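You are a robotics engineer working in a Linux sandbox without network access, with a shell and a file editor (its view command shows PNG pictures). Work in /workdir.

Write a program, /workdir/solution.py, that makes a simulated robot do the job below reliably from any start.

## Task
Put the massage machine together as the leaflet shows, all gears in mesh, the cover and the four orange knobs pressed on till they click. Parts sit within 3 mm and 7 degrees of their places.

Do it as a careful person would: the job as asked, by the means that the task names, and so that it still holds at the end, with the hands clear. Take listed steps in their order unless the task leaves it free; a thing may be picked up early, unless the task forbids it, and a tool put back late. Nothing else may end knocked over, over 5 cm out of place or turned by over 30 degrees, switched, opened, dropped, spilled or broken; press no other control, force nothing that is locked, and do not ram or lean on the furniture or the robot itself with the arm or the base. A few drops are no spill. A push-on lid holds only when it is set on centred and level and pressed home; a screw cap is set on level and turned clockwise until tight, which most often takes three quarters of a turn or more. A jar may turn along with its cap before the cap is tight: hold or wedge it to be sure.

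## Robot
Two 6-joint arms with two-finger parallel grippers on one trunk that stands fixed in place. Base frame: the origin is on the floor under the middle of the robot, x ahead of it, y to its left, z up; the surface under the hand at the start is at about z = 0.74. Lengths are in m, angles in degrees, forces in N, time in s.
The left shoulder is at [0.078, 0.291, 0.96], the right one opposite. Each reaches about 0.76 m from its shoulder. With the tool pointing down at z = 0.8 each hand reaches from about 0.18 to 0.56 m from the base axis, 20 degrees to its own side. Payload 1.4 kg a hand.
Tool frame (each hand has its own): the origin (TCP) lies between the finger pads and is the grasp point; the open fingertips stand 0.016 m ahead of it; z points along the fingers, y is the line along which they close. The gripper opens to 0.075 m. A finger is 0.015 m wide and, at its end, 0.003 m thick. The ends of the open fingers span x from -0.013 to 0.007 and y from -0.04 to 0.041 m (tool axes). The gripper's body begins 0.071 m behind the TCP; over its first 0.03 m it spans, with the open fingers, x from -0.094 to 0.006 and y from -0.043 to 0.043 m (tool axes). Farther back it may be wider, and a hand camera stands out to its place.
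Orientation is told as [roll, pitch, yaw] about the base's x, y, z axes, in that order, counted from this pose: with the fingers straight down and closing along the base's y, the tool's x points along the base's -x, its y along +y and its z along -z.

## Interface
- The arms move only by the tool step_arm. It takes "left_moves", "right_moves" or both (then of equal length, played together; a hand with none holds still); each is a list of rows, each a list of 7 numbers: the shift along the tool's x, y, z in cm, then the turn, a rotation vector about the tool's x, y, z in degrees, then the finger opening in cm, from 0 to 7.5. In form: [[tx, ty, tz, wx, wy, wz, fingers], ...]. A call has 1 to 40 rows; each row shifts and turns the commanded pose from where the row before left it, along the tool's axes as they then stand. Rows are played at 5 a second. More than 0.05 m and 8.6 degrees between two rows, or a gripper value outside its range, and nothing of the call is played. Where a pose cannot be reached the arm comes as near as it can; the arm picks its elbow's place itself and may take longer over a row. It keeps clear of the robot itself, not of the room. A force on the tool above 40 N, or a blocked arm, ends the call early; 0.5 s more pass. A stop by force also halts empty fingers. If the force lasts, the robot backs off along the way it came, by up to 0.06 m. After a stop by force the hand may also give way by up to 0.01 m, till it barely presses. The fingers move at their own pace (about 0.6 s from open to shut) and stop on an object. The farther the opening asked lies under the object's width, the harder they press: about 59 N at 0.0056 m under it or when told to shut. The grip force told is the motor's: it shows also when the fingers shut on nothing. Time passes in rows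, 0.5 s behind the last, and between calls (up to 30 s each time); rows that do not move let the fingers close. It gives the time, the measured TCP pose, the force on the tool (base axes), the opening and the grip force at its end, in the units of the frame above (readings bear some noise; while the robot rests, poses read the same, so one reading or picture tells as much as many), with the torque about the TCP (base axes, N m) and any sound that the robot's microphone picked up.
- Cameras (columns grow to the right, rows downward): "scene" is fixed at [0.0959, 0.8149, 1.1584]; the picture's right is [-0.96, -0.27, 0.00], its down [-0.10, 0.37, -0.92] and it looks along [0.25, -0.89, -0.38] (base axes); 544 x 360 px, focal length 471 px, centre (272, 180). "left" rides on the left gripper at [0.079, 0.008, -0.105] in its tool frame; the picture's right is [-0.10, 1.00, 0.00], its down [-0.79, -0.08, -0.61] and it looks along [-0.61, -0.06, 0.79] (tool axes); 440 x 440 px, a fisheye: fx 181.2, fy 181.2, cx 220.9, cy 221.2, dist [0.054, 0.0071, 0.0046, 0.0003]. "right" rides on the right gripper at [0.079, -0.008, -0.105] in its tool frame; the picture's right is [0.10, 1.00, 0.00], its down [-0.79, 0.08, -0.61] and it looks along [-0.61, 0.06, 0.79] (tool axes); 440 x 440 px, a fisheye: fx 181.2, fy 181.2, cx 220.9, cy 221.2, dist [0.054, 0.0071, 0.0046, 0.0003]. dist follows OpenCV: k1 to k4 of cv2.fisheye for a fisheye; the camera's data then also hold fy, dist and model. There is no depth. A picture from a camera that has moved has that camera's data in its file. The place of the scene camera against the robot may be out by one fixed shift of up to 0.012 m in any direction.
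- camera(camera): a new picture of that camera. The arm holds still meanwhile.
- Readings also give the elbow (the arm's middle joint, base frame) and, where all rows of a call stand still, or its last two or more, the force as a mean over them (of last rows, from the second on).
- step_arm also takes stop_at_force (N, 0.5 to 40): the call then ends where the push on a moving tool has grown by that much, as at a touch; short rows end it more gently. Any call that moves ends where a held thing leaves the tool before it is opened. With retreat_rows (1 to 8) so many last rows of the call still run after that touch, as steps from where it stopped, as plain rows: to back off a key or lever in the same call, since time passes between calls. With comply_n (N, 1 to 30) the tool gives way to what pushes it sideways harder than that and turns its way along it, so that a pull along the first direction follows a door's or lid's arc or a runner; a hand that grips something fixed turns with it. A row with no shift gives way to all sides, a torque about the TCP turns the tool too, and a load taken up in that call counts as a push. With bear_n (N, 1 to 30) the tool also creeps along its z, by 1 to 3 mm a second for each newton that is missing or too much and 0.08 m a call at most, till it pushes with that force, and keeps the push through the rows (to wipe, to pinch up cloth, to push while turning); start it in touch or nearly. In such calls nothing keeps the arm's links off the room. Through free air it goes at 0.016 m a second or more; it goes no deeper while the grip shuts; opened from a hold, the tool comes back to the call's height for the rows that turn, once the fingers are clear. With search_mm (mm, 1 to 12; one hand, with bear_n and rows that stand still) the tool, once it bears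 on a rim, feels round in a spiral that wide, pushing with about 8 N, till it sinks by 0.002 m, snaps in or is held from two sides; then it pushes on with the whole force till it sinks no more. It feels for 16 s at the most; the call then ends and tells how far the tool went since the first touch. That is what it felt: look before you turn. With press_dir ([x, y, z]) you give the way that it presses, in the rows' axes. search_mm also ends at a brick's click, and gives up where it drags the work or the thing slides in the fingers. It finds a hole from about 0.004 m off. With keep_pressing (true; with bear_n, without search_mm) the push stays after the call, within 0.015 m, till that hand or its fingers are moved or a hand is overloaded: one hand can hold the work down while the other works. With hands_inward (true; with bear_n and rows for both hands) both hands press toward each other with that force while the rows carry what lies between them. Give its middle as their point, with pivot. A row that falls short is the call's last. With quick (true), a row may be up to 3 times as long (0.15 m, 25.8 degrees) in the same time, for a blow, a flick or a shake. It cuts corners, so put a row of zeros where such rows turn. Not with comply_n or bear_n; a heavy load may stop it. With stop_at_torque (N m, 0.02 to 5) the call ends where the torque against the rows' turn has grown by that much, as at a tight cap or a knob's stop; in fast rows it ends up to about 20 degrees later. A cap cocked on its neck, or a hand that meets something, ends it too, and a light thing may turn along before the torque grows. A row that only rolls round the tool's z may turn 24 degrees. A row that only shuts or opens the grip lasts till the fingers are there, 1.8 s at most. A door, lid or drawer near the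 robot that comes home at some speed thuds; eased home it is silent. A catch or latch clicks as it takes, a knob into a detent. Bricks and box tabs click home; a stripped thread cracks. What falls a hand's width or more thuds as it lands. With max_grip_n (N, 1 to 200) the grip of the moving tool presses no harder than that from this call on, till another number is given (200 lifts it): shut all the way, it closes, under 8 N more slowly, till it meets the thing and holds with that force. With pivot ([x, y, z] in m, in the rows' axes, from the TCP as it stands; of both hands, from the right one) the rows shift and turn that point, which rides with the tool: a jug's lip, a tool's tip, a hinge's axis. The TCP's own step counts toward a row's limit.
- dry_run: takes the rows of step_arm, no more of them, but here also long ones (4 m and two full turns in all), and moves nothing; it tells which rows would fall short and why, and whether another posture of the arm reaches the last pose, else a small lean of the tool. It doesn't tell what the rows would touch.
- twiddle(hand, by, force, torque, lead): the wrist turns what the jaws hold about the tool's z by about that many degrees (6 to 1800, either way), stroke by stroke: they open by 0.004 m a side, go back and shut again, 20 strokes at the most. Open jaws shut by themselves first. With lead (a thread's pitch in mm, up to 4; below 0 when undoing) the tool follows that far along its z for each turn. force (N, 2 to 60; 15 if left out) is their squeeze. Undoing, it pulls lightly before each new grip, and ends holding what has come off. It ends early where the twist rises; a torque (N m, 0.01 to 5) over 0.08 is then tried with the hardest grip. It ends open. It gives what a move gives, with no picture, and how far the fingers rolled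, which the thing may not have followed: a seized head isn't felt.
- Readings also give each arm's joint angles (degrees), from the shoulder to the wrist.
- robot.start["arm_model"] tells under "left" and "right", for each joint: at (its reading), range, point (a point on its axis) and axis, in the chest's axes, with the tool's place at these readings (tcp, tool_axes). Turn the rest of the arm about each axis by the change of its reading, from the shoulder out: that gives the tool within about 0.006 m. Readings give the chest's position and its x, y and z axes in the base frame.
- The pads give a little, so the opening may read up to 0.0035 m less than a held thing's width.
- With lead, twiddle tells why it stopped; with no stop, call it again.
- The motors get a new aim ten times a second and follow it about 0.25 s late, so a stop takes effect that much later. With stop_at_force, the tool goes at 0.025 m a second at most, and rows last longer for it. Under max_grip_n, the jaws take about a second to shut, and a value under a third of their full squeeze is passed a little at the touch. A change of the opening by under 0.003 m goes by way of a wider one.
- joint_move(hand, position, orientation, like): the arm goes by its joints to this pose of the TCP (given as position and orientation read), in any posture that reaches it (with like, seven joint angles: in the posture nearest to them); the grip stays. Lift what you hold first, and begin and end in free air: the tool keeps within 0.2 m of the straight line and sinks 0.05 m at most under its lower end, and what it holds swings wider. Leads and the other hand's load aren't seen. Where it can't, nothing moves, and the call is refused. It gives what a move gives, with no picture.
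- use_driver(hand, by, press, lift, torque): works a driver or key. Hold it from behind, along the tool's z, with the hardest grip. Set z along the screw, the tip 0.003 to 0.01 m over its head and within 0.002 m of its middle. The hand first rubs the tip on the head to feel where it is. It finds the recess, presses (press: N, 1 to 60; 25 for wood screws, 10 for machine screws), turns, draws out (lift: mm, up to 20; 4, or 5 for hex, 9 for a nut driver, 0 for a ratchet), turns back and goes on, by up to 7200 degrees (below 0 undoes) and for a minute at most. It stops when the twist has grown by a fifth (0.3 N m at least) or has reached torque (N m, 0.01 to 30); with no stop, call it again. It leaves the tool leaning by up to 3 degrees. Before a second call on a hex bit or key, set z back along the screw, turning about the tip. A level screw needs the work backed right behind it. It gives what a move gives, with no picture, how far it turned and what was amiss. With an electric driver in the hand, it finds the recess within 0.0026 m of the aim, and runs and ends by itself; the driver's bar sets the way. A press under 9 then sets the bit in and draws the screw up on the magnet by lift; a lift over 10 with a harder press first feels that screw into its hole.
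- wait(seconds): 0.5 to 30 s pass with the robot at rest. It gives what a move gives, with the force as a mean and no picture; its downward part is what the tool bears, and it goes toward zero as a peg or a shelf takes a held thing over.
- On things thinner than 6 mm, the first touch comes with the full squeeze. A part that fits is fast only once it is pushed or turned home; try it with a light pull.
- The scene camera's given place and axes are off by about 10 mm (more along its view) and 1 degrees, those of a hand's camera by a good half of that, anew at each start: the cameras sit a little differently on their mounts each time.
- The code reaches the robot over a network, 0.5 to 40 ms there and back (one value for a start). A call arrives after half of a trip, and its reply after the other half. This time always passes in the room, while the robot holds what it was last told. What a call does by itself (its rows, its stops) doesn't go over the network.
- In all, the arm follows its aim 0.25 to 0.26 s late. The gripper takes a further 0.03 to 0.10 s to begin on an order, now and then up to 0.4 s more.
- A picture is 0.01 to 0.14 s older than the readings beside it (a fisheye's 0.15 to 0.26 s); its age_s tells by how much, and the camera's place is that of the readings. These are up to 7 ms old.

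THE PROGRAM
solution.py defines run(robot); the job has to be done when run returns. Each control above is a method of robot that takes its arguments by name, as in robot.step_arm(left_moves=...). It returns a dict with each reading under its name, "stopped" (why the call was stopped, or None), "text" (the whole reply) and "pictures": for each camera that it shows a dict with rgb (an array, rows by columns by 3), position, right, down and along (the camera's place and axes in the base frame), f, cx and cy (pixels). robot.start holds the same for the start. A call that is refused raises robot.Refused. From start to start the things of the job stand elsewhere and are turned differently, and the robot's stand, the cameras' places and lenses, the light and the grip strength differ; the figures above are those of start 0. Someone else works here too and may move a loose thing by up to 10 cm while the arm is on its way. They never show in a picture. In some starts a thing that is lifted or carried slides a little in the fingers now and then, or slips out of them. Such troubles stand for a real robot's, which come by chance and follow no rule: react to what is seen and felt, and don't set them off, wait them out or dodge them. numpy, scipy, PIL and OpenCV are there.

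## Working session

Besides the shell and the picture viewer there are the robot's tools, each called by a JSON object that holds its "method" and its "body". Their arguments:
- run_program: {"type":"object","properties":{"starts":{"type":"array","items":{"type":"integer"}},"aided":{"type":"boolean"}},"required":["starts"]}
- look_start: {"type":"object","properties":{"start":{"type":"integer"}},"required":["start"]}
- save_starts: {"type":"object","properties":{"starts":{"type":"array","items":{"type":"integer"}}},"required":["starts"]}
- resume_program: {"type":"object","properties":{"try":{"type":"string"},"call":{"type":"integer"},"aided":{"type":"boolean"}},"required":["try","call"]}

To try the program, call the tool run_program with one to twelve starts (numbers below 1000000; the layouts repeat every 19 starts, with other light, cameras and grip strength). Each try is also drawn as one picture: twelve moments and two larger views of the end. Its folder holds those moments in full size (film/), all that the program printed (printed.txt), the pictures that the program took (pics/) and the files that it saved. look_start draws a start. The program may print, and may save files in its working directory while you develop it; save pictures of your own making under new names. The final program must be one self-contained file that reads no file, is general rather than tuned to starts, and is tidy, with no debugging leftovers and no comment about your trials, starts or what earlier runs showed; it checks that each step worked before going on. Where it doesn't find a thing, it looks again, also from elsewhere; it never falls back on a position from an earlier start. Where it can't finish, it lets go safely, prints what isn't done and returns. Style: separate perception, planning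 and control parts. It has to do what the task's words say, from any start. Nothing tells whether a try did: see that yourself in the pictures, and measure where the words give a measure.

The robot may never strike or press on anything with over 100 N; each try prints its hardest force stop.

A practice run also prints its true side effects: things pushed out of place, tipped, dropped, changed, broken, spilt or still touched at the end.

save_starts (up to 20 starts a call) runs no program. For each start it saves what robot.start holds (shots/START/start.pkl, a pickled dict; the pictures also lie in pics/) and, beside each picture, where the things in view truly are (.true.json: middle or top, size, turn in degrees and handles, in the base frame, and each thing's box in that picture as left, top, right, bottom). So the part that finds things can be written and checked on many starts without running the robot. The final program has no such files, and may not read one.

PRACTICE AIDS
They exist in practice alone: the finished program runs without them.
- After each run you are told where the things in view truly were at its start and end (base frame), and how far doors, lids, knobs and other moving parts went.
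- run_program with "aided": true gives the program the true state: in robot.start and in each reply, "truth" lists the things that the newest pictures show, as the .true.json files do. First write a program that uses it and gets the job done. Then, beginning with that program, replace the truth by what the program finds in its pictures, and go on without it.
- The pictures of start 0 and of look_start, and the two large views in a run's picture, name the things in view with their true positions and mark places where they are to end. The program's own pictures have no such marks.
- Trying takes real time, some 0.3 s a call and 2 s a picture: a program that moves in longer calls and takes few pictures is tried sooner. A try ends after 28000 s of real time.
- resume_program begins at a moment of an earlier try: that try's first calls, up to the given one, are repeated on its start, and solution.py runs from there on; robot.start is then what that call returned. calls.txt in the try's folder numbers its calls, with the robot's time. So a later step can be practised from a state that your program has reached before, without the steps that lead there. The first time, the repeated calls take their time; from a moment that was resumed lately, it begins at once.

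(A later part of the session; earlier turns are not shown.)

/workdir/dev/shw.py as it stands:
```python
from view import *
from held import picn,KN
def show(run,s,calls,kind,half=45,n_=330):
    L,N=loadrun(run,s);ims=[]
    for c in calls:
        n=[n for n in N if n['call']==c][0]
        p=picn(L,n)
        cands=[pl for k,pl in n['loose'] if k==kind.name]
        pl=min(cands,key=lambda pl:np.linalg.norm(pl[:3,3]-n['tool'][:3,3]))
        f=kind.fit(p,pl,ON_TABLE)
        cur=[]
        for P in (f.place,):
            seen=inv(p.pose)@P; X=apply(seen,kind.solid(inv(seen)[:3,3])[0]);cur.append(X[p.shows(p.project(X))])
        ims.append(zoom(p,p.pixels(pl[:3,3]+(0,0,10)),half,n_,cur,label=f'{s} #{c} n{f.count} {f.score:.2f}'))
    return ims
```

```bash
cd /workdir && cat src/70_job.py src/67_insertion.py
```

```text
# ----------------------------------------------------------------------------
# The job: look round, then fetch, put in and check one part after the other
# ----------------------------------------------------------------------------
SETBACKS, SURVEYS = 8, 9  # so many may come in one step of the leaflet


class Job:
    def __init__(self, robot):
        self.scene = Scene()
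        self.planner = Planner(self.scene)
        self.hands = Hands(robot, self.scene, self.planner)
        self.steps = leaflet_steps()
        self.plan, self.failed, self.surveys = None, [], 0
        self.home = None  # where the machine stood before it was first slid aside

    def find_all(self):
        """Looks round, and again from elsewhere while a part is missing that no stray one may be hiding."""
        views = []
        for pattern in (SURVEY, OUTSKIRTS, SURVEY):
            self.surveys += 1
            views = self.hands.survey(views, pattern)
            if not any(map(self.scene.missing, KINDS)) or any(part.astray for part in self.scene.loose):
                break

    def choose(self, plans, kind):
        """The best of the plans that the robot finds clear of its own body."""
        def cost(plan):
            return plan.cost + 0.3 * (plan.hand in self.hands.parked) + 2 * sum(map(plan.is_like, self.failed))

        for plan in sorted(plans, key=cost):
            arm = self.hands.arms[plan.hand]
            self.hands.make_way(arm)
            if arm.can_pass(self.planner.outline(plan)):
                return plan
        raise Unreached(f"no {kind.name} was found within reach")

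    def fetch(self, kind, make_plans):
        """Takes a part to its seat, or to a stop on its way there."""
        for _ in range(4):
            plan = self.choose(make_plans(), kind)
            if self.hands.inspect(plan):
                break
        else:
            raise Trouble(f"the {kind.name} does not keep its place")
        self.plan = plan
        self.hands.pick(plan)
        if plan.stops:
            self.hands.set_down(plan, plan.stops)
        else:
            Insertion(self.hands, plan).run()
        self.plan = None

    def parts_for(self, seat):
        """The parts that may fill a seat. One that has gone astray comes first, as it may lie in the way."""
        parts = [part for part in self.scene.loose if part.kind.name == seat.kind.name]
        return [part for part in parts if part.astray] or parts

    def plans_for(self, seat):
        return [plan for part in self.parts_for(seat) for plan in self.planner.ranked(part, seat)[:40]]

    def make_room(self, seat):
        """Slides the machine aside for a part that it hems in."""
        parts = self.parts_for(seat)
        if parts and self.home is None:
            self.home = self.scene.housing
        self.hands.slide(self.choose(parts and self.planner.making_room(parts, seat, self.home), seat.kind))

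    def is_aside(self):
        return self.home is not None and np.linalg.norm((self.scene.housing - self.home)[:2, 3]) > 42

    def slide_back(self):
        """Brings the machine home if it has been slid far aside."""
        if self.is_aside():
            self.hands.slide(self.choose(self.planner.sliding(self.home), HOUSING))
        if self.is_aside():
            raise Trouble("the machine does not slide back")

    def fill(self, seat):
        """Brings a part to the seat, by way of some stops on the table if it needs them."""
        for _ in range(6):
            try:
                if seat.part is None:
                    self.fetch(seat.kind, functools.partial(self.plans_for, seat))
            except Unreached:
                self.make_room(seat)
        if seat.part is None:
            raise Trouble(f"the {seat.kind.name} gets no nearer to its seat")

    def clear_the_way(self):
        """Moves those discs and knobs to freer spots that the finished machine would put out of reach."""
        for index in (-2, -1):
            seat = self.steps[index][0]
            ahead = [other for step in self.steps[:len(self.steps) + index + 1] for other in step
                     if other is not seat and other.part is None]
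            later = Planner(self.scene.foreseen(ahead, seat.kind))
            for part in [part for part in self.scene.loose if part.kind is seat.kind]:
                if not later.can_take(part):
                    with contextlib.suppress(Unreached):
                        self.fetch(seat.kind, functools.partial(self.planner.via_table, part, seat, later))

    def check_discs(self):
        """Turns back the discs that have been dragged round while their knobs were pressed on."""
        for seat in self.steps[-2]:
            with contextlib.suppress(Unreached):
                self.hands.true_up(self.choose(self.planner.by_knobs(seat), KNOB), seat)

    def free_hand(self):
        """Gives up the plan that a setback has interrupted."""
        if self.plan is not None:
            self.hands.give_up(self.plan)
            self.failed.append(self.plan)
            self.plan = None

    def do_step(self, seats):
        """Fills the seats of one step of the leaflet, and starts anew after a setback."""
        lost, self.surveys = not self.scene.machine_found, 0
        for setback in itertools.count():
            try:
                self.free_hand()
                if lost:
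                    self.find_all()
                    lost = False
                if seats[0].kind in (DRIVE, COVER) and setback < 5:
                    self.clear_the_way()
                for seat in np.roll(seats, -setback):
                    self.fill(seat)
                if not self.left_to_do():
                    self.slide_back()
                    self.check_discs()
                break
            except Trouble as trouble:
                if setback == SETBACKS or self.surveys >= SURVEYS:
                    raise
                print(f"Trying again, because {trouble}.")
                lost = lost or isinstance(trouble, Lost) or setback % 3 == 2
        if not all(seat.done for seat in seats):
            raise Trouble(f"a {seats[0].kind.name} cannot be pressed home")

    def withdraw(self):
        """Lets go of what is still held, leaves the machine in its place and takes both hands away."""
        parking = [functools.partial(self.hands.park, arm) for arm in self.hands.arms.values()]
        for action in (self.free_hand, self.slide_back, *parking):
            try:
                action()
            except Trouble as trouble:
                print(f"Could not withdraw fully, because {trouble}.")

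    def left_to_do(self):
        return [seat.kind.name for seats in self.steps for seat in seats if not seat.done]


def run(robot):
    job = Job(robot)
    try:
        for seats in job.steps:
            job.do_step(seats)
    except Trouble as trouble:
        print(f"Stopped, because {trouble}. Not done: {', '.join(job.left_to_do()) or 'the final check'}.")
    finally:
        job.withdraw()
# ----------------------------------------------------------------------------
# Control: putting a held part into its seat
# ----------------------------------------------------------------------------
LOOKOUTS = ((0, 0, 0), (55, 0, 35), (30, 90, 45), (30, -90, 45), (0, 0, 70))  # ahead of and beside a seat, higher
TRIES = (0, 0, 2, -2, 3.5, -3.5)  # offsets along the line of sight, where a picture tells least


class Insertion:
    def __init__(self, hands, plan):
        self.hands, self.scene, self.planner = hands, hands.scene, hands.planner
        self.plan, self.part, self.kind = plan, plan.part, plan.part.kind
        self.arm, self.clicks = hands.arms[plan.hand], hands.rig.clicks
        self.turn = 0  # which of the turns that look alike the part goes in with
        self.leeway = 1.3 if self.kind is KNOB else 2.2  # a part that is felt to stand higher may have missed its seat

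    @property
    def goal(self):
        return alike(self.kind, self.plan.seat.goal())[self.turn]

    @property
    def clicked(self):
        return self.hands.rig.clicks > self.clicks

    def held(self):
        """The held part's place in the housing."""
        return inv(self.scene.housing) @ self.arm.tool @ self.part.place

    def offset(self):
        return (self.held() - self.goal)[:3, 3]

    def tool_over(self, height, aside=(0, 0)):
        return self.scene.housing @ shift(*aside, height) @ self.goal @ inv(self.part.place)

    def look(self, search=False):
        """Looks at the machine and at the held part. Returns whether each was seen."""
        picture, seen = self.hands.look(self.arm, search)
        held = self.scene.see_held(picture, self.arm)
        if self.kind is KNOB and seen:
            self.scene.see_disc_turn(picture.without(self.part.hulls(self.arm.tool)), self.plan.seat.mate.part)
        return seen, held

    def hover(self, ahead=0, beside=0, higher=0):
        """Brings the held part over its seat, or near it."""
        goals = [self.scene.housing @ goal for goal in alike(self.kind, self.plan.seat.goal())]
        self.turn = self.planner.best_turn(self.plan, self.part.place, goals)
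        if self.turn is None:
            raise Trouble(f"the {self.kind.name} cannot be put in as it is held")
        tool = self.tool_over(max(self.scene.machine_height() + 10 - self.goal[2, 3], DEPTH[self.kind] + 20))
        tool = pose(at=rot_z(yaw_of(tool)) @ (-ahead, beside, higher)) @ tool
        self.hands.travel(self.arm, self.planner.within_reach(self.arm.hand, tool))

    def carry(self):
        """Brings the held part over its seat, with a look at the machine on the way."""
        for lookout in LOOKOUTS[self.kind is COVER:]:
            self.hover(*lookout)
            if self.look(search=True)[0]:
                if np.linalg.norm(self.offset()[:2]) > 10:
                    self.hover()
                return
        raise Lost("the machine was not seen")

    def line_up(self, height, aside=(0, 0)):
        """Brings the held part level and straight over its goal."""
        for _ in range(3):
            self.arm.straight(self.tool_over(height, aside))
            if not self.look()[1] and self.kind is COVER:
                raise Trouble("the cover is not seen in the fingers")
            miss = change(shift(*aside, height) @ self.goal, self.held())
            if np.linalg.norm(miss[:2]) < 7 and np.linalg.norm(miss[3:]) < (3 if self.kind is COVER else 7) * DEG:
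                self.arm.trim(self.tool_over(height, aside), 0.7)
                return
        raise Trouble(f"the {self.kind.name} does not come over its seat")

    def wiggle(self, force):
        """Presses while the held part is led round a small circle and turned to and fro."""
        foot = pose(at=(self.arm.tool @ self.part.place)[:3, 3])
        radius, turn = (2.5 if self.kind is KNOB else 4), {IDLER: 6, DRIVE: 4, DISC: 5}.get(self.kind, 1.5) * DEG
        moves = [flat(radius * np.cos(a), radius * np.sin(a), turn * np.sin(a / 2), 0)
                 for a in np.linspace(0, 4 * np.pi, 15)]
        self.arm.bear(force, 20, [foot @ move @ inv(foot) for move in moves + [np.eye(4)]])

    def seen_in_seat(self):
        """The part's place against its goal in a new picture, or None."""
        place = self.scene.see_in_seat(self.hands.look(self.arm)[0], self.kind, self.goal)
        return None if place is None else inv(self.goal) @ place

    def is_down(self):
        """Whether the held part has gone all the way down, by what is felt and seen."""
        seen, felt = self.seen_in_seat(), self.offset()[2]
        if seen is None:
            return felt < self.leeway
        return seen[2, 3] < 4 and felt < (self.leeway if self.kind is KNOB else 6)

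    def lower(self):
        """Lowers the held part into its seat."""
        depth, drift = DEPTH[self.kind], np.zeros(2)
        if self.kind is COVER:
            self.line_up(31)
        for attempt, distance in enumerate(TRIES):
            if attempt or self.offset()[2] > depth + 26:
                self.arm.straight(self.tool_over(depth + 18))
            if attempt and self.kind is KNOB:
                self.look()
            aside = distance * unit((inv(self.scene.housing) @ self.arm.tool)[:2, 0])
            self.line_up(depth + 5, aside + drift)
            self.arm.bear(6)
            touch = self.offset()
            if touch[2] > self.leeway and not self.clicked:
                self.wiggle(6)
            for force in (14, 28):
                if self.kind is COVER and not self.clicked and self.offset()[2] < depth - 2:
                    self.arm.bear(force, 12)
            if self.clicked or (self.kind is not COVER and self.is_down()):
                return
            drift = np.clip(drift - 0.6 * (touch[:2] - aside), -2.5, 2.5)
            self.hands.rise(self.arm, depth + 4 - self.offset()[2])
        raise Trouble(f"the {self.kind.name} does not go in")

    def press(self, force):
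        """Presses on the released part with the shut fingertips, so that it can follow its seat."""
        arm = self.arm
        arm.grip(0)
        top = apply(self.scene.housing @ self.goal, (0, 0, self.kind.solid.height + (5 if self.kind is KNOB else 14)))
        tip = (np.clip(-40 * arm.tool[2, 0], -4, 4), 0, 16)
        over = pose(arm.tool[:3, :3], top - arm.tool[:3, :3] @ tip)
        arm.straight(over)
        arm.trim(over, 1.5)
        arm.bear(force, 12)
        self.hands.rise(arm, 20)

    def is_home(self):
        """Whether the released part has clicked or, if it has no catch, has stayed down. Notes how it is turned."""
        if self.kind in (COVER, KNOB):
            return self.clicked
        seen = self.seen_in_seat()
        if seen is not None:
            self.part.place = self.goal @ pose(rot_z(yaw_of(seen)))
        return seen is None or seen[2, 3] < 4.5

    def release(self):
        """Lets go of the part in its seat, and presses it home if it needs that."""
        seat = self.plan.seat
        self.part.place, seat.part = self.goal, self.part
        self.scene.mounted.append(self.part)
        seat.done = self.is_home()
        for force in (10, 18, 28):
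            if not seat.done:
                with contextlib.suppress(Trouble):
                    self.press(force)
                seat.done = self.is_home()
        if not seat.done and self.seen_in_seat() is None:
            self.scene.mounted.remove(self.part)
            seat.part = None
            raise Lost(f"the {self.kind.name} has left its seat")

    def run(self):
        self.carry()
        try:
            self.lower()
            self.hands.let_go(self.plan)
        except Slipped:
            self.hands.let_go(self.plan)
            if self.seen_in_seat() is None:
                raise
        self.release()
```

```bash
cd /workdir && cat src/45_scene.py src/40_calibration.py
```

```text
# ----------------------------------------------------------------------------
# Perception: what is known of the scene, and what a picture adds to it
# ----------------------------------------------------------------------------
HOUSING_SHAPE = housing_shape()
HOUSING_BOX = Prism(oblong(110, 75, 14.5, (2, 2)), 0, 50)
HOUSING = Kind("housing", 0, Solid(HOUSING_BOX), period=360 * DEG, spot=None, level=50, shrink=0, usual=1)
TABLE_LOW, TABLE_HIGH = np.array([140, -560]), np.array([790, 560])
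FIRM = (0.4, 0.3, 0.2, 0.004, 0.02, 0.01)  # how far a held part gives at the fingertips ...
TIPPED = (4, 0.5, 0.2, 0.012, 0.07, 0.015)  # ... and how far once it has tipped


class Part:
    """`place` is in the base frame while the part is loose, the tool's while held, the housing's once mounted."""

    def __init__(self, kind, place):
        self.kind, self.place = kind, place
        self.sure = True  # whether it has been seen where it was expected since it was gripped
        self.votes = np.zeros(6)  # of a drive gear: for the tooth that its square shaft points to
        self.origin = place  # where it last stood on the table

    @property
    def astray(self):
        """Whether a loose part lies on or in some other thing."""
        return self.place[2, 3] > TABLE + 5 or tilt_of(self.place) > 4 * DEG

    def hulls(self, frame=np.eye(4)):
        return [apply(frame @ self.place, hull) for hull in self.kind.solid.hulls()]

    def weigh_turn(self, picture, fit):
        """Settles how a drive gear's shaft is turned, by all pictures of it so far."""
        if self.kind is DRIVE:
            self.votes = self.votes + square_votes(picture, fit.seen)
            tooth = self.votes.argmax()
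            self.place, self.votes = self.place @ pose(rot_z(tooth * 15 * DEG)), np.roll(self.votes, -tooth)


def along_pads(tool, distance):
    """A level shift in the direction that the shut fingers leave free."""
    return pose(at=distance * np.cross(tool[:3, 1], (0, 0, 1)))


def guises(kind):
    """A motor may also lie on its side."""
    return (MOTOR, FALLEN) if kind in (MOTOR, FALLEN) else (kind,)


def parts_in_view(pictures, kind, low, high, count):
    """The parts of this kind between two corners of the table."""
    parts = [Part(guise, place) for guise in guises(kind) for place in find_parts(pictures, guise, low, high, count)]
    if len(parts) > count:
        parts.sort(key=lambda part: 0.15 * (part.kind is FALLEN) - part.kind.agreement(pictures, part.place))
    return parts[:count]


class Scene:
    def __init__(self):
        self.calibration = Calibration()
        self.machine_found = False
        self.leaflet = self.platform = None
        self.loose, self.mounted = [], []
        self.footing = []  # spots known to be on the table
        self.dropped = self.drop_site = None  # the part that a hand lost last, and the spot over which it did

    @property
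    def housing(self):
        return self.calibration.housing

    @property
    def cover(self):
        return next((part for part in self.mounted if part.kind is COVER), None)

    def machine_shape(self):
        drives, discs = ([part.place for part in self.mounted if part.kind is kind] for kind in (DRIVE, DISC))
        return closed_shape(drives, discs) if self.cover else HOUSING_SHAPE

    def machine_height(self):
        return max([HOUSING_BOX.high] + [part.place[2, 3] + part.kind.solid.height for part in self.mounted])

    def mounted_hulls(self, kinds=KINDS):
        return [hull for part in self.mounted if part.kind in kinds for hull in part.hulls(self.housing)]

    def foreseen(self, seats, kept):
        """The scene as it will be when these seats are filled, with loose parts of one kind kept."""
        future, kinds = copy.copy(self), {seat.kind for seat in seats} - {kept}
        future.mounted = self.mounted + [Part(seat.kind, seat.drawn) for seat in seats]
        future.loose = [part for part in self.loose if part.kind not in kinds]
        return future

    def with_machine_at(self, place):
        future = copy.copy(self)
        future.calibration = copy.deepcopy(self.calibration)
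        future.calibration.set_housing(place)
        return future

    def can_slide(self, place):
        """Whether the machine meets nothing on its way along the table to this place."""
        things = [hull for part in self.loose for hull in part.hulls()]
        things = np.vstack(things + [leaflet_points(self.leaflet, np.linspace(-230, 230, 47), -15)])
        way = [between(self.housing, place, share) for share in np.linspace(0.25, 1, 6)]
        spots = [apply(inv(passed), things)[:, :2] for passed in way]
        return not (np.abs(spots) < HOUSING_BOX.outline.max(0) + 5).all(-1).any()

    def track_machine(self, picture, arm):
        """Fits the machine near where it is expected, and learns from it where the hand truly is.

        Returns whether enough of it was seen to be sure of its place.
        """
        seen, doubt = self.calibration.expect(arm.hand, arm.q, arm.play)
        if not self.machine_found or picture.steepness(self.housing[:3, 3]) < 0.45:
            return False
        clear = picture.without(self.mounted_hulls([KNOB] if self.cover else KINDS))
        fit = fit_edges(clear, seen, self.machine_shape(), 4 * doubt, WIDEST)
        moved = self.calibration.is_news(arm.hand, arm.q, arm.play, fit)
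        sure = fit.both_ways(35 if moved else 18) > 0.37 and fit.share(least=90 if moved else 60) > 0.45
        if sure and moved:
            self.calibration.loosen_housing((5, 5, 0.03))
        if sure or (fit.share(least=50) > 0.55 and not moved):
            self.calibration.learn(arm.hand, arm.q, arm.play, fit)
        return sure

    def search_machine(self, picture, arm):
        """Seeks the machine all over the picture."""
        guesses = [box @ pose(rot_z(turn)) for box in boxes_on_table(picture, 51, 10) for turn in (0, np.pi)]
        if self.mounted:
            guesses = [g for g in guesses if np.cos(yaw_of(g) - yaw_of(self.housing)) > 0]
        spread = (30, 30, 3, 0.01, 0.01, 0.1) if self.mounted else (30, 30, 30, 0.1, 0.1, 0.1)
        fits = [fit_edges(picture, inv(picture.pose) @ g, self.machine_shape(), spread, WIDEST) for g in guesses]
        fits = [f for f in fits if f.share(least=200) > 0.5 and f.both_ways(45) > 0.37
                and (self.mounted or f.share(RIDGE, VALLEY) > 0.35)]
        if not fits:
            return False
        fit = max(fits, key=lambda f: f.share(least=200) + f.share(RIDGE, VALLEY))
        if not self.machine_found or self.calibration.is_news(arm.hand, arm.q, arm.play, fit):
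            self.calibration.set_housing(picture.pose @ fit.seen)
        self.calibration.learn(arm.hand, arm.q, arm.play, fit)
        self.machine_found = True
        return True

    def machine_hulls(self):
        return [apply(self.housing, np.vstack([HOUSING_BOX.at(0), HOUSING_BOX.at(54)]))] + self.mounted_hulls()

    def table_only(self, picture):
        """The picture without the machine, the leaflet and the platform."""
        face = leaflet_points(self.leaflet, np.linspace(-215, 215, 12), np.linspace(3, 310, 8)[:, None])
        return picture.without([face.reshape(-1, 3)] + self.machine_hulls()).without_platform(self.platform)

    def view_of(self, picture, place):
        """The picture without what may stand in front of a loose part at this place."""
        part, eye = apply(inv(self.housing), [place[:3, 3], picture.pose[:3, 3]])[:, :2]
        size, picture = HOUSING_BOX.outline.max(0), picture.without_platform(self.platform)
        if (np.abs(part) < size).all():
            return self.past_walls(picture, place)
        in_front = (np.minimum(np.abs(part), eye * np.sign(part)) > size).any()
        return picture.without([] if in_front else self.machine_hulls())

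    def past_walls(self, picture, place):
        """The picture without those walls of the housing that may hide a part at this place in it."""
        x, y, z = np.abs(apply(inv(self.housing), place[:3, 3]))
        low, high = (apply(self.housing, HOUSING_BOX.at(level)) for level in (0, HOUSING_BOX.high))
        near = facing((low, np.roll(low, -1, 0) - low), picture.pose[:3, 3]) > 0
        panels = np.stack([low, high, np.roll(high, -1, 0), np.roll(low, -1, 0)], 1)
        return picture.without(panels[near] if x < 105 and y < 70 and z < 42 else [])

    def missing(self, kind):
        return kind.count - sum(part.kind.name == kind.name for part in self.mounted + self.loose)

    def seek_dropped(self, pictures):
        """Finds the parts like the dropped one near where it fell, also on and in other things."""
        finds, clear = [], [picture.without_platform(self.platform) for picture in pictures]
        for kind in guises(self.dropped.kind):
            for place in stray_places(clear, kind, self.drop_site, self.housing):
                views = kind.best_views([self.view_of(picture, place) for picture in pictures], place)
                part = Part(kind, kind.seek_askew(views[:4], place))
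                finds.append((kind.agreement(views[:8], part.place), part))
        known = [self.housing @ part.place for part in self.mounted if part.kind is self.dropped.kind]
        for agreement, part in sorted(finds, key=lambda find: -find[0]):
            is_new = all(np.linalg.norm((part.place - place)[:3, 3]) > 12 for place in known)
            if agreement > 0.8 and is_new and self.missing(part.kind):
                part.place, part.origin = part.place if part.astray else upright(part.place), self.dropped.origin
                known.append(part.place)
                self.loose.append(part)

    def take_stock(self, pictures):
        """Finds all loose parts anew."""
        if self.leaflet is None:
            self.leaflet, self.platform = find_leaflet(pictures), find_platform(pictures)
        self.loose = []
        if self.dropped and self.missing(self.dropped.kind):
            self.seek_dropped(pictures)
        table = [self.table_only(picture) for picture in pictures]
        rest = [picture.without([hull for part in self.loose for hull in part.hulls()]) for picture in table]
        for kind in KINDS:
            if self.missing(kind):
                self.loose += parts_in_view(rest, kind, TABLE_LOW, TABLE_HIGH, self.missing(kind))
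        for part, picture in itertools.product([part for part in self.loose if part.kind is DRIVE], table):
            fit = DRIVE.fit(picture, part.place, (3, 3, 1, 0.006, 0.006, 0.03))
            if fit.share(least=100) > 0.5 and np.linalg.norm(fit.seen[:3, 3]) < 300:
                part.weigh_turn(picture, fit)
        for part in self.loose:
            if not part.astray and part.kind.agreement(table, part.place) > 0.7:
                self.footing += list(np.vstack(part.hulls())[:, :2])

    def see_loose(self, picture, part, turn_known):
        """Fits a loose part where it is expected. Returns whether it is there."""
        picture, kind = self.view_of(picture, part.place), part.kind
        place = part.place if part.astray else upright(part.place)
        if turn_known:
            fits = [kind.fit(picture, place @ shift(*at), (4, 4, 1, 0.006, 0.006, 0.05))
                    for at in ((0, 0), *circle(5, count=4))]
            fit = max(fits, key=kind.match)
        else:
            fit = kind.seek(picture, place)
        if kind.match(fit) < 0.67:
            return False
        moved = change(place, fit.place)
        teeth = round(moved[5] / (15 * DEG)) if kind is DRIVE else 0
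        place = (fit.place if part.astray else upright(fit.place)) @ pose(rot_z(-teeth * 15 * DEG))
        fit = kind.fit(picture, place, (6, 6, 1.3, 0.004, 0.004, 0.05), 0.012)
        part.place = fit.place if part.astray else upright(fit.place) @ shift(z=fit.place[2, 3] - TABLE)
        part.votes = part.votes * (np.linalg.norm(moved[:2]) < 10)
        part.weigh_turn(picture, fit)
        return True

    def hides(self, picture, part):
        """Whether the platform or the machine covers much of a loose part."""
        pixels = picture.pixels(np.vstack(part.hulls()))
        return self.view_of(picture, part.place).shows(pixels).sum() < 0.6 * picture.shows(pixels).sum()

    def seek_loose(self, picture, part):
        """Seeks a part that is no longer in its place round about it."""
        at = part.place[:2, 3]
        others = [other.place[:2, 3] for other in self.loose if other is not part]
        for found in parts_in_view([self.table_only(picture)], part.kind, at - 130, at + 130, part.kind.count):
            if all(np.linalg.norm(found.place[:2, 3] - other) > 25 for other in others):
                part.kind, part.place, part.votes = found.kind, found.place, found.votes
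                return True
        return False

    def see_gripped(self, picture, arm):
        """Finds how a part that has not been lifted yet lies in the shut fingers."""
        part = arm.load
        part.place[1, 3] -= apply(part.place, (0, 0, part.kind.level))[1]
        places = [along_pads(arm.tool, by) @ arm.tool @ part.place for by in (0, -4, 4)]
        fits = [part.kind.fit(picture, place, (2, 2, 0.7, 0.01, 0.01, 0.1), 0.02) for place in places]
        fit = max(fits, key=lambda f: f.share(least=25) + 0.1 * (f is fits[0]))
        seen = fit.share(least=25) > 0.35 and not self.hides(picture, Part(part.kind, fit.place))
        part.sure = seen and fit is fits[0]
        if seen:
            part.place = inv(arm.tool) @ fit.place
            part.weigh_turn(picture, fit)
        return seen

    def see_held(self, picture, arm):
        """Follows a part that may have slid down or tipped in the fingers. Returns whether it was seen."""
        part, tips = arm.load, arm.tool @ shift(z=14)
        picture = self.past_walls(picture, arm.tool @ part.place)
        place, sliding = arm.tool @ part.place, (0, 0, 3, 0, 0, 0) if part.sure else (2, 2, 3, 0, 0, 0.1)

        def fit(move, spread, size_doubt, passes):
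            doubt = doubt_at(inv(place) @ tips, spread) + covariance(sliding)
            return part.kind.fit(picture, move @ place, doubt, size_doubt, passes)

        fits = [fit(shift(z=-slid), FIRM, 0.04 if part.sure else 0.015, NARROW) for slid in (0, 5, 10, 15)]
        if part.kind is COVER and fits[0].share() < 0.62:
            fits += [fit(tips @ pose(rot_y(tipped * DEG)) @ inv(tips) @ shift(z=-slid), TIPPED, 0.01, WIDEST)
                     for slid in (0, 7, 13) for tipped in range(-32, 33, 8)]
        elif not part.sure:
            fits += [fit(along_pads(arm.tool, by), FIRM, 0.015, NARROW) for by in (-4, 4)]
        best = max(fits, key=lambda f: f.share(least=25) + (0.05 if part.kind is COVER else 0.2) * (f is fits[0]))
        seen = best.share(least=25) > (0.46 if part.kind is COVER else 0.35)
        if seen:
            part.place, part.sure = inv(arm.tool) @ best.place, part.sure or best is fits[0]
        return seen

    def see_in_seat(self, picture, kind, goal):
        """Place in the housing of a part that stands at or straight over its goal, or None."""
        picture = self.past_walls(picture, self.housing @ goal)
        fits = [kind.fit(picture, self.housing @ shift(z=z) @ goal, (0.6, 0.6, 3, 0.01, 0.01, 0.08))
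                for z in (0, 5, 10)]
        fit = max(fits, key=lambda f: f.share(least=25))
        return inv(self.housing) @ fit.place if fit.share(least=25) > 0.3 else None

    def see_disc_turn(self, picture, disc):
        """Finds anew, by its pins and its knobs, how a mounted disc is turned."""
        knobs = [part for part in self.mounted
                 if part.kind is KNOB and np.linalg.norm((part.place - disc.place)[:2, 3]) < DISC.solid.radius]
        shape = disc_shape(DISC.solid, KNOB.solid, [apply(inv(disc.place), knob.place[:3, 3]) for knob in knobs])
        seen = inv(picture.pose) @ self.housing @ disc.place
        fits = [fit_edges(picture, seen @ pose(rot_z(turn * DEG)), shape, (0.7, 0.7, 0.7, 0.015, 0.015, 0.08), NARROW)
                for turn in (0, -8, 8, -16, 16)]
        fit = max(fits, key=lambda f: f.share(LIGHT, RED, least=100) + 0.02 * (f is fits[0]))
        if fit.share(LIGHT, RED, least=100) > 0.1:
            turn = disc.place @ pose(rot_z(yaw_of(inv(seen) @ fit.seen))) @ inv(disc.place)
            for part in knobs + [disc]:
                part.place = turn @ part.place
# ----------------------------------------------------------------------------
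# Perception: where the hands truly are, learnt from pictures of the housing
# ----------------------------------------------------------------------------
SLACK = np.radians([0.145, 0.055, 0.03, 0.047, 0.056, 0.05])  # half the play in each joint's gear


class Calibration:
    """Kalman filter over both arms' reading errors and the housing's place on the table."""

    OFFSET, BASE, MOUNT, SAG, PLAY, DRIFT = (slice(6 * i, 6 * i + 6) for i in range(6))
    ARM_MEAN = np.r_[np.radians([0, 0.6, -0.4, 0, 0, 0]), 0, 0, -2.6, 0, -1.05 * DEG, 0, 0.55, [0] * 5,
                     np.radians([0, 0.042, 0.05, 0.475, 2.2, 0]), -SLACK, [0] * 6]
    ARM_SPREAD = np.r_[np.radians([1, 0.5, 0.5, 2.7, 2.3, 2.7]), 12, 4, 2, np.radians([0.35, 0.3, 0.2]),
                       0.3, 0.3, 0.5, [0.3 * DEG] * 3, np.radians([1e-4, 0.015, 0.05, 0.15, 0.3, 1e-4]),
                       [0.03 * DEG] * 6, [0.7] * 3, [0.09 * DEG] * 3]
    ARM = {"left": slice(0, 36), "right": slice(36, 72)}
    HOUSING = slice(72, 75)

    def __init__(self):
        self.state = np.r_[self.ARM_MEAN, self.ARM_MEAN, 400, 0, 0]
        self.doubt = np.diag(np.r_[self.ARM_SPREAD, self.ARM_SPREAD, 1, 1, 1] ** 2)
        self.mounts = {hand: nominal_mount(hand) for hand in SIDE}

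    @property
    def housing(self):
        return flat(*self.state[self.HOUSING])

    def set_housing(self, place, spread=(50, 50, 0.3)):
        self.state[self.HOUSING] = place[0, 3], place[1, 3], yaw_of(place)
        self.doubt[self.HOUSING, :] = self.doubt[:, self.HOUSING] = 0
        self.loosen_housing(spread)

    def loosen_housing(self, spread):
        self.doubt[self.HOUSING, self.HOUSING] += np.diag(np.square(spread))

    def travelled(self, hand, distance):
        """What a picture told about the small unexplained error fades as the arm moves on."""
        keep = np.exp(-(distance + 5) / 80)
        drift = np.arange(72)[self.ARM[hand]][self.DRIFT]
        self.state[drift] *= keep
        self.doubt[drift, :] *= keep
        self.doubt[:, drift] *= keep
        self.doubt[drift, drift] += (1 - keep ** 2) * self.ARM_SPREAD[self.DRIFT] ** 2

    def tool(self, hand, q, play=0.0, state=None):
        """True tool pose for read joint angles; `play` tells on which side each joint's slack lies."""
        x = (self.state if state is None else state)[self.ARM[hand]]
        bent = q + x[self.OFFSET] + x[self.SAG] * gravity_torques(links(hand, q)) + x[self.PLAY] * play
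        shoulder = shift(60, 300 * SIDE[hand], 900)
        flange = shoulder @ nudge(x[self.BASE]) @ inv(shoulder) @ forward(hand, bent)
        return flange @ nudge(x[self.DRIFT] - (0, 0, 2.9, 0, 0, 0))

    def mount(self, hand, state=None):
        x = (self.state if state is None else state)[self.ARM[hand]]
        return nudge(x[self.MOUNT]) @ self.mounts[hand]

    def camera(self, hand, q, play, state=None):
        return self.tool(hand, q, play, state) @ self.mount(hand, state)

    def joints(self, hand, tool, rounds=4):
        """Readings at which the tool truly has this pose, or None."""
        offset = self.state[self.ARM[hand]][self.OFFSET]
        aim = tool
        for _ in range(rounds):
            q = inverse(hand, aim)
            if q is None:
                return None
            q = q - offset
            aim = aim @ inv(self.tool(hand, q)) @ tool
        return q

    def _view(self, hand, q, play, state):
        """The housing's pose in the camera's axes, and its derivative by the state."""
        def seen(x):
            return inv(self.camera(hand, q, play, x)) @ flat(*x[self.HOUSING])

        here, jacobian = seen(state), np.zeros((6, 75))
        for i in np.r_[self.ARM[hand], self.HOUSING]:
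            jacobian[:, i] = change(here, seen(state + 1e-5 * (np.arange(75) == i))) / 1e-5
        return here, jacobian

    def expect(self, hand, q, play):
        seen, jacobian = self._view(hand, q, play, self.state)
        return seen, jacobian @ self.doubt @ jacobian.T

    def is_news(self, hand, q, play, fit):
        """Whether the housing is seen too far from where it was for an error of the arm to explain."""
        seen, doubt = self.expect(hand, q, play)
        miss = change(seen, fit.seen)
        return miss @ np.linalg.solve(doubt + np.linalg.pinv(fit.info), miss) > 30

    def learn(self, hand, q, play, fit):
        state = self.state
        for _ in range(5):
            seen, jacobian = self._view(hand, q, play, state)
            doubt = np.linalg.solve(np.eye(75) + self.doubt @ jacobian.T @ fit.info @ jacobian, self.doubt)
            miss = change(seen, fit.seen) + jacobian @ (state - self.state)
            before, state = state, self.state + doubt @ jacobian.T @ (fit.pull + fit.info @ miss)
            if np.abs(jacobian @ (state - before) * (1, 1, 1, 200, 200, 200)).max() < 3:
                break
        self.state, self.doubt = state, (doubt + doubt.T) / 2


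def find_mount(picture, hand, opening):
    """The camera's place on the gripper, from the outline of the fingers."""
    prior = inv(nominal_mount(hand))
    along = nominal_mount(hand)[:3, 2]
    guesses = [prior @ pose(at=along * d + aside) for d in (-12, -6, 0, 6, 12)
               for aside in ((0, 0, 0), (0, 5, 0), (0, -5, 0), (4, 0, 3), (-4, 0, -3))]
    fit = best_fit(picture, guesses, fingers_shape(opening), [6] * 3 + [0.006] * 3, prior=prior)
    return inv(fit.seen), fit.score
```

```bash
cd /workdir && ls runs/052_start221/ && ls runs/052_start221/pics | grep png | head -120 | tr '\n' ' '; cat dev/harness.py; cat dev/replay.py; cat build.sh
```

```text
calls.txt
film
film.png
pics
printed.txt
solution.py
000_left.png 000_right.png 000_scene.png 001_left.png 002_right.png 006_left.png 009_left.png 011_left.png 013_left.png 016_left.png 018_left.png 022_right.png 025_right.png 027_right.png 029_right.png 032_right.png 034_right.png 035_left.png 037_right.png 041_left.png 043_left.png 046_left.png 048_left.png 051_left.png 053_left.png 057_right.png 059_right.png 062_right.png 064_right.png 067_right.png 069_right.png 073_right.png 076_right.png 079_right.png 085_right.png 088_right.png 090_right.png 094_right.png 097_right.png 100_right.png 104_right.png 113_right.png 118_right.png 127_right.png 131_right.png 139_right.png 143_right.png 152_right.png 156_right.png 162_right.png 166_right.png 174_right.png 178_right.png 187_right.png 190_right.png 194_right.png 196_right.png 199_right.png 202_right.png 205_right.png 213_right.png 217_right.png 224_right.png 228_right.png 235_right.png 239_right.png 246_right.png 251_right.png 257_right.png 261_right.png 267_right.png 271_right.png 277_left.png 278_right.png 282_left.png 284_left.png 286_left.png 288_left.png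 290_left.png 292_left.png 296_right.png 298_right.png 300_right.png 302_right.png 304_right.png 306_right.png 307_left.png 309_right.png 312_left.png 314_left.png 316_left.png 318_left.png 320_left.png 323_left.png 326_right.png 328_right.png 330_right.png 332_right.png 334_right.png 337_right.png 341_right.png 343_right.png 350_right.png 353_right.png 356_right.png 365_right.png 369_right.png 374_right.png 378_right.png 387_right.png 391_right.png 398_right.png 402_right.png 409_right.png 414_right.png 420_right.png 424_right.png 432_right.png 435_right.png 438_right.png import pickle, os, time, traceback, builtins
np.set_printoptions(precision=1,suppress=True,linewidth=200)
def print(*a,**k):
    with open('dev.txt','a') as f: builtins.print(*a,**k,file=f)
U=np.array([1,1,1,57.3,57.3,57.3])
class Logged:
    def __init__(s,robot): s._r=robot; s.start=robot.start; s.Refused=robot.Refused; s.log=[('start',{},robot.start)]; s.notes=[]
    def __getattr__(s,name):
        if name.startswith('__'): raise AttributeError(name)
        def f(**k):
            r=getattr(s._r,name)(**k); s.log.append((name,k,r))
            extra={a:b for a,b in r.items() if not a.startswith(('left_','right_','chest','left joints','right joints')) and a not in('text','time','pictures','truth','taken') and not a.startswith('stopped in') and b is not None}
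            if name!='dry_run' and extra or name=='dry_run' and 'would fall' in r['text']: print(f"  #{len(s.log)-1} t{r.get('time')}",name,{a:b for a,b in k.items() if 'moves' not in a and a!='press_dir'},str(extra)[:230])
            return r
        return f
    def note(s,**k): s.notes.append(dict(k,call=len(s.log)-1))
    def save(s): pickle.dump((s.log,s.notes),open('log.pkl','wb'))
WORD={'battery':'battery','motor':'motor','idler':'idler','drive gear':'drive','cover':'cover','disc':'disc','knob':'knob'}
def true_rel(job,kind,near):
    "true place of the part of this kind nearest to `near` (housing frame)"
    T=job.rig.reply.get('truth') or []
    H=[t for t in T if 'housing' in t['name']]
    if H: job.trueH=flat(H[0]['centre'][0]*1e3,H[0]['centre'][1]*1e3,H[0]['yaw']*DEG)
    if not T or not hasattr(job,'trueH'): return None
    C=[(apply(inv(job.trueH),np.array(t['centre'])*1e3)-(0,0,t['size'][2]*500),t) for t in T if WORD[kind.name] in t['name']]
    if not C: return None
    c,t=min(C,key=lambda c:np.linalg.norm(c[0]-near[:3,3]))
    return np.r_[c-near[:3,3],wrap(t['yaw']*DEG-yaw_of(job.trueH)-yaw_of(near),kind.period)/DEG,t['tilt']]
def wrap_method(cls,name,after=None,before=None):
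    old=getattr(cls,name)
    def new(self,*a,**k):
        if before: before(self,*a,**k)
        r=old(self,*a,**k)
        if after: after(self,r,*a,**k)
        return r
    setattr(cls,name,new)
JOB=[None]
def ncall(): return len(JOB[0].rig.robot.log)-1
def held_line(job,arm,tag):
    ins=getattr(job,'ins',None)
    if arm.load is None or ins is None or ins.turn is None: return
    g=ins.goal
    m=inv(job.scene.housing)@arm.tool@arm.load.place
    e=np.r_[m[:3,3]-g[:3,3],change(pose(g[:3,:3]),pose(m[:3,:3]))[3:]/DEG]
    print(f'  #{ncall()} {tag} est',e,'true',true_rel(job,arm.load.kind,g) if tag[:4] in('look','held') else '','F',np.array(arm._value('wrist_force')),'w%.1f'%arm.opening)
def after_look(job,r,arm,*a,**k):
    job.rig.robot.note(kind='look',hand=arm.hand,q=arm.q,play=arm.play,pose=r[0].pose,tool=arm.tool,housing=job.scene.housing,seen=r[1],opening=arm.opening,gains=arm.gains,
        load=arm.load and (arm.load.kind.name,arm.load.place),mounted=[(p.kind.name,p.place) for p in job.scene.mounted],loose=[(p.kind.name,p.place) for p in job.scene.loose])
    held_line(job,arm,'look' if r[1] else 'look(no machine)')
wrap_method(Hands,'look',after_look)
wrap_method(Scene,'see_held',lambda s,r,p,arm:held_line(JOB[0],arm,'held' if r else 'held(not seen)'))
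wrap_method(Scene,'see_gripped',lambda s,r,p,arm:print(f'  #{ncall()} gripped',r,'w%.1f'%arm.opening,arm.load.place[:3,3]))
wrap_method(Scene,'see_loose',lambda s,r,p,part,k:print(f'  #{ncall()} loose',r,part.place[:2,3],round(yaw_of(part.place)/DEG),'true-est',true_rel(JOB[0],part.kind,inv(s.housing)@part.place)))
wrap_method(Scene,'take_stock',lambda s,r,*a:print('stock',[(p.kind.name[:3],*p.place[:2,3].round().astype(int).tolist()) for p in s.loose],'housing',s.housing[:2,3],round(yaw_of(s.housing)/DEG),'missing',[k.name for k in KINDS if s.missing(k)]))
wrap_method(Scene,'see_disc_turn',lambda s,r,p,d:print(f'  #{ncall()} disc turn %.1f -> %.1f'%(d.y0/DEG,yaw_of(d.place)/DEG),'true-est',true_rel(JOB[0],DISC,d.place)),lambda s,p,d:setattr(d,'y0',yaw_of(d.place)))
wrap_method(Arm,'trim',lambda arm,r,tool,*a,**k:print(f'  #{ncall()} trim',arm.miss0,'->',(arm.tool@shift(z=16)-tool@shift(z=16))[:3,3],change(tool,arm.tool)[3:]/DEG,'n',ncall()-arm.n0),
    lambda arm,tool,*a,**k:arm.__dict__.update(n0=ncall(),miss0=(arm.tool@shift(z=16)-tool@shift(z=16))[:3,3]))
wrap_method(Arm,'bear',lambda arm,r,*a,**k:held_line(JOB[0],arm,'bear%g%s'%(a[0],'w' if len(a)>2 else '')))
wrap_method(Part,'weigh_turn',lambda s,r,p,f:s.kind is DRIVE and print('  votes',s.votes))
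def before_pick(job,plan):
    job.ins=None;job.plan=plan
    print(f"#{ncall()} t{job.rig.reply['time']:.0f} PICK {plan.part.kind.name} {plan.hand} lean {plan.lean/DEG:.0f} heading {wrap(plan.heading)/DEG:.0f} width {plan.grip.width} cost {plan.cost:.1f}",'via table' if plan.stops else '')
wrap_method(Hands,'pick',None,before_pick)
def before_grip(arm,opening,**k):
    if opening==0 and not JOB[0].ins: print(f'  #{ncall()} at grasp',change(JOB[0].plan.grasp(),arm.tool)[:2],'z %.1f'%(arm.tool-JOB[0].plan.grasp())[2,3])
wrap_method(Arm,'grip',None,before_grip)
wrap_method(Insertion,'__init__',lambda s,r,*a:setattr(JOB[0],'ins',s))
wrap_method(Scene,'see_in_seat',lambda s,r,p,kind,goal:print(f'  #{ncall()} home?' if any(a.load for a in JOB[0].rig.arms.values()) else 'DONE',kind.name,None if r is None else change(goal,r)*U,'true',true_rel(JOB[0],kind,goal)))
wrap_method(Insertion,'press',None,lambda s,f:print('PRESS',f))
wrap_method(Hands,'__init__',lambda job,r,*a:JOB.__setitem__(0,job))
_run=run
def run(robot):
    robot=Logged(robot)
    try: _run(robot)
    except Exception: print(traceback.format_exc());builtins.print('CRASH')
    finally: robot.save()
wrap_method(Scene,'seek_dropped',lambda s,r,*a:print('STRAYS',s.dropped.kind.name,[('astray' if p.astray else 'table','F'*(p.kind is FALLEN),apply(inv(s.housing),p.place[:3,3]).round().tolist(),round(tilt_of(p.place)/DEG)) for p in s.loose]))
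def before_slide(job,plan):
    before_pick(job,plan);print('SLIDE by',(plan.stops[0]-job.scene.housing)[:2,3],'at',plan.grip.at,'from',job.scene.housing[:2,3],'%.1f'%(yaw_of(job.scene.housing)/DEG))
wrap_method(Hands,'slide',lambda job,r,plan:print(f'  #{ncall()} slid: off stop',change(plan.stops[0],job.scene.housing)*U),before_slide)
def before_true(job,plan,seat):
    before_pick(job,plan);print('TRUE UP at',np.array(plan.grip.at),'want %.1f'%(yaw_of(seat.drawn)/DEG))
wrap_method(Hands,'true_up',None,before_true)
from shw import *
class Fake:
    Refused=RuntimeError
    def __init__(s,L): s.L=L;s.start=L[0][2];s.i=0
    def __getattr__(s,name): return lambda **k: s.L[s.i][2]
def replay_survey(run,s,count=14):
    L,N=loadrun(run,s);r=Fake(L);sc=Scene();h=Hands(r,sc,Planner(sc));n=0
    for i,(name,k,reply) in enumerate(L):
        if not i: continue
        r.i=i
        if name=='camera':
            arm=h.arms[k['camera']];p,seen=h.look(arm,True);n+=1
            print(i,arm.hand[0],int(seen),sc.housing[:2,3].round(1),round(yaw_of(sc.housing)/DEG,1),end=' | ')
            if n==count: break
        else: h.rig.call(name)
    print()
if __name__=='__main__':
    for s in sys.argv[2:]: replay_survey(int(sys.argv[1]),int(s))
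#!/bin/bash
# ./build.sh [experiment.py]: concatenates src/*.py (plus dev harness and experiment) into solution.py
cd /workdir
python - "$@" <<'P'
import glob,sys
parts=[open(f).read().rstrip('\n') for f in sorted(glob.glob('src/*.py'))]
lib='\n\n\n'.join(parts)+'\n'
open('dev/lib.py','w').write(lib)
extra=[open(f).read() for f in (['dev/harness.py']+sys.argv[1:] if sys.argv[1:] else [])]
open('solution.py','w').write('\n\n'.join([lib]+extra))
P
```

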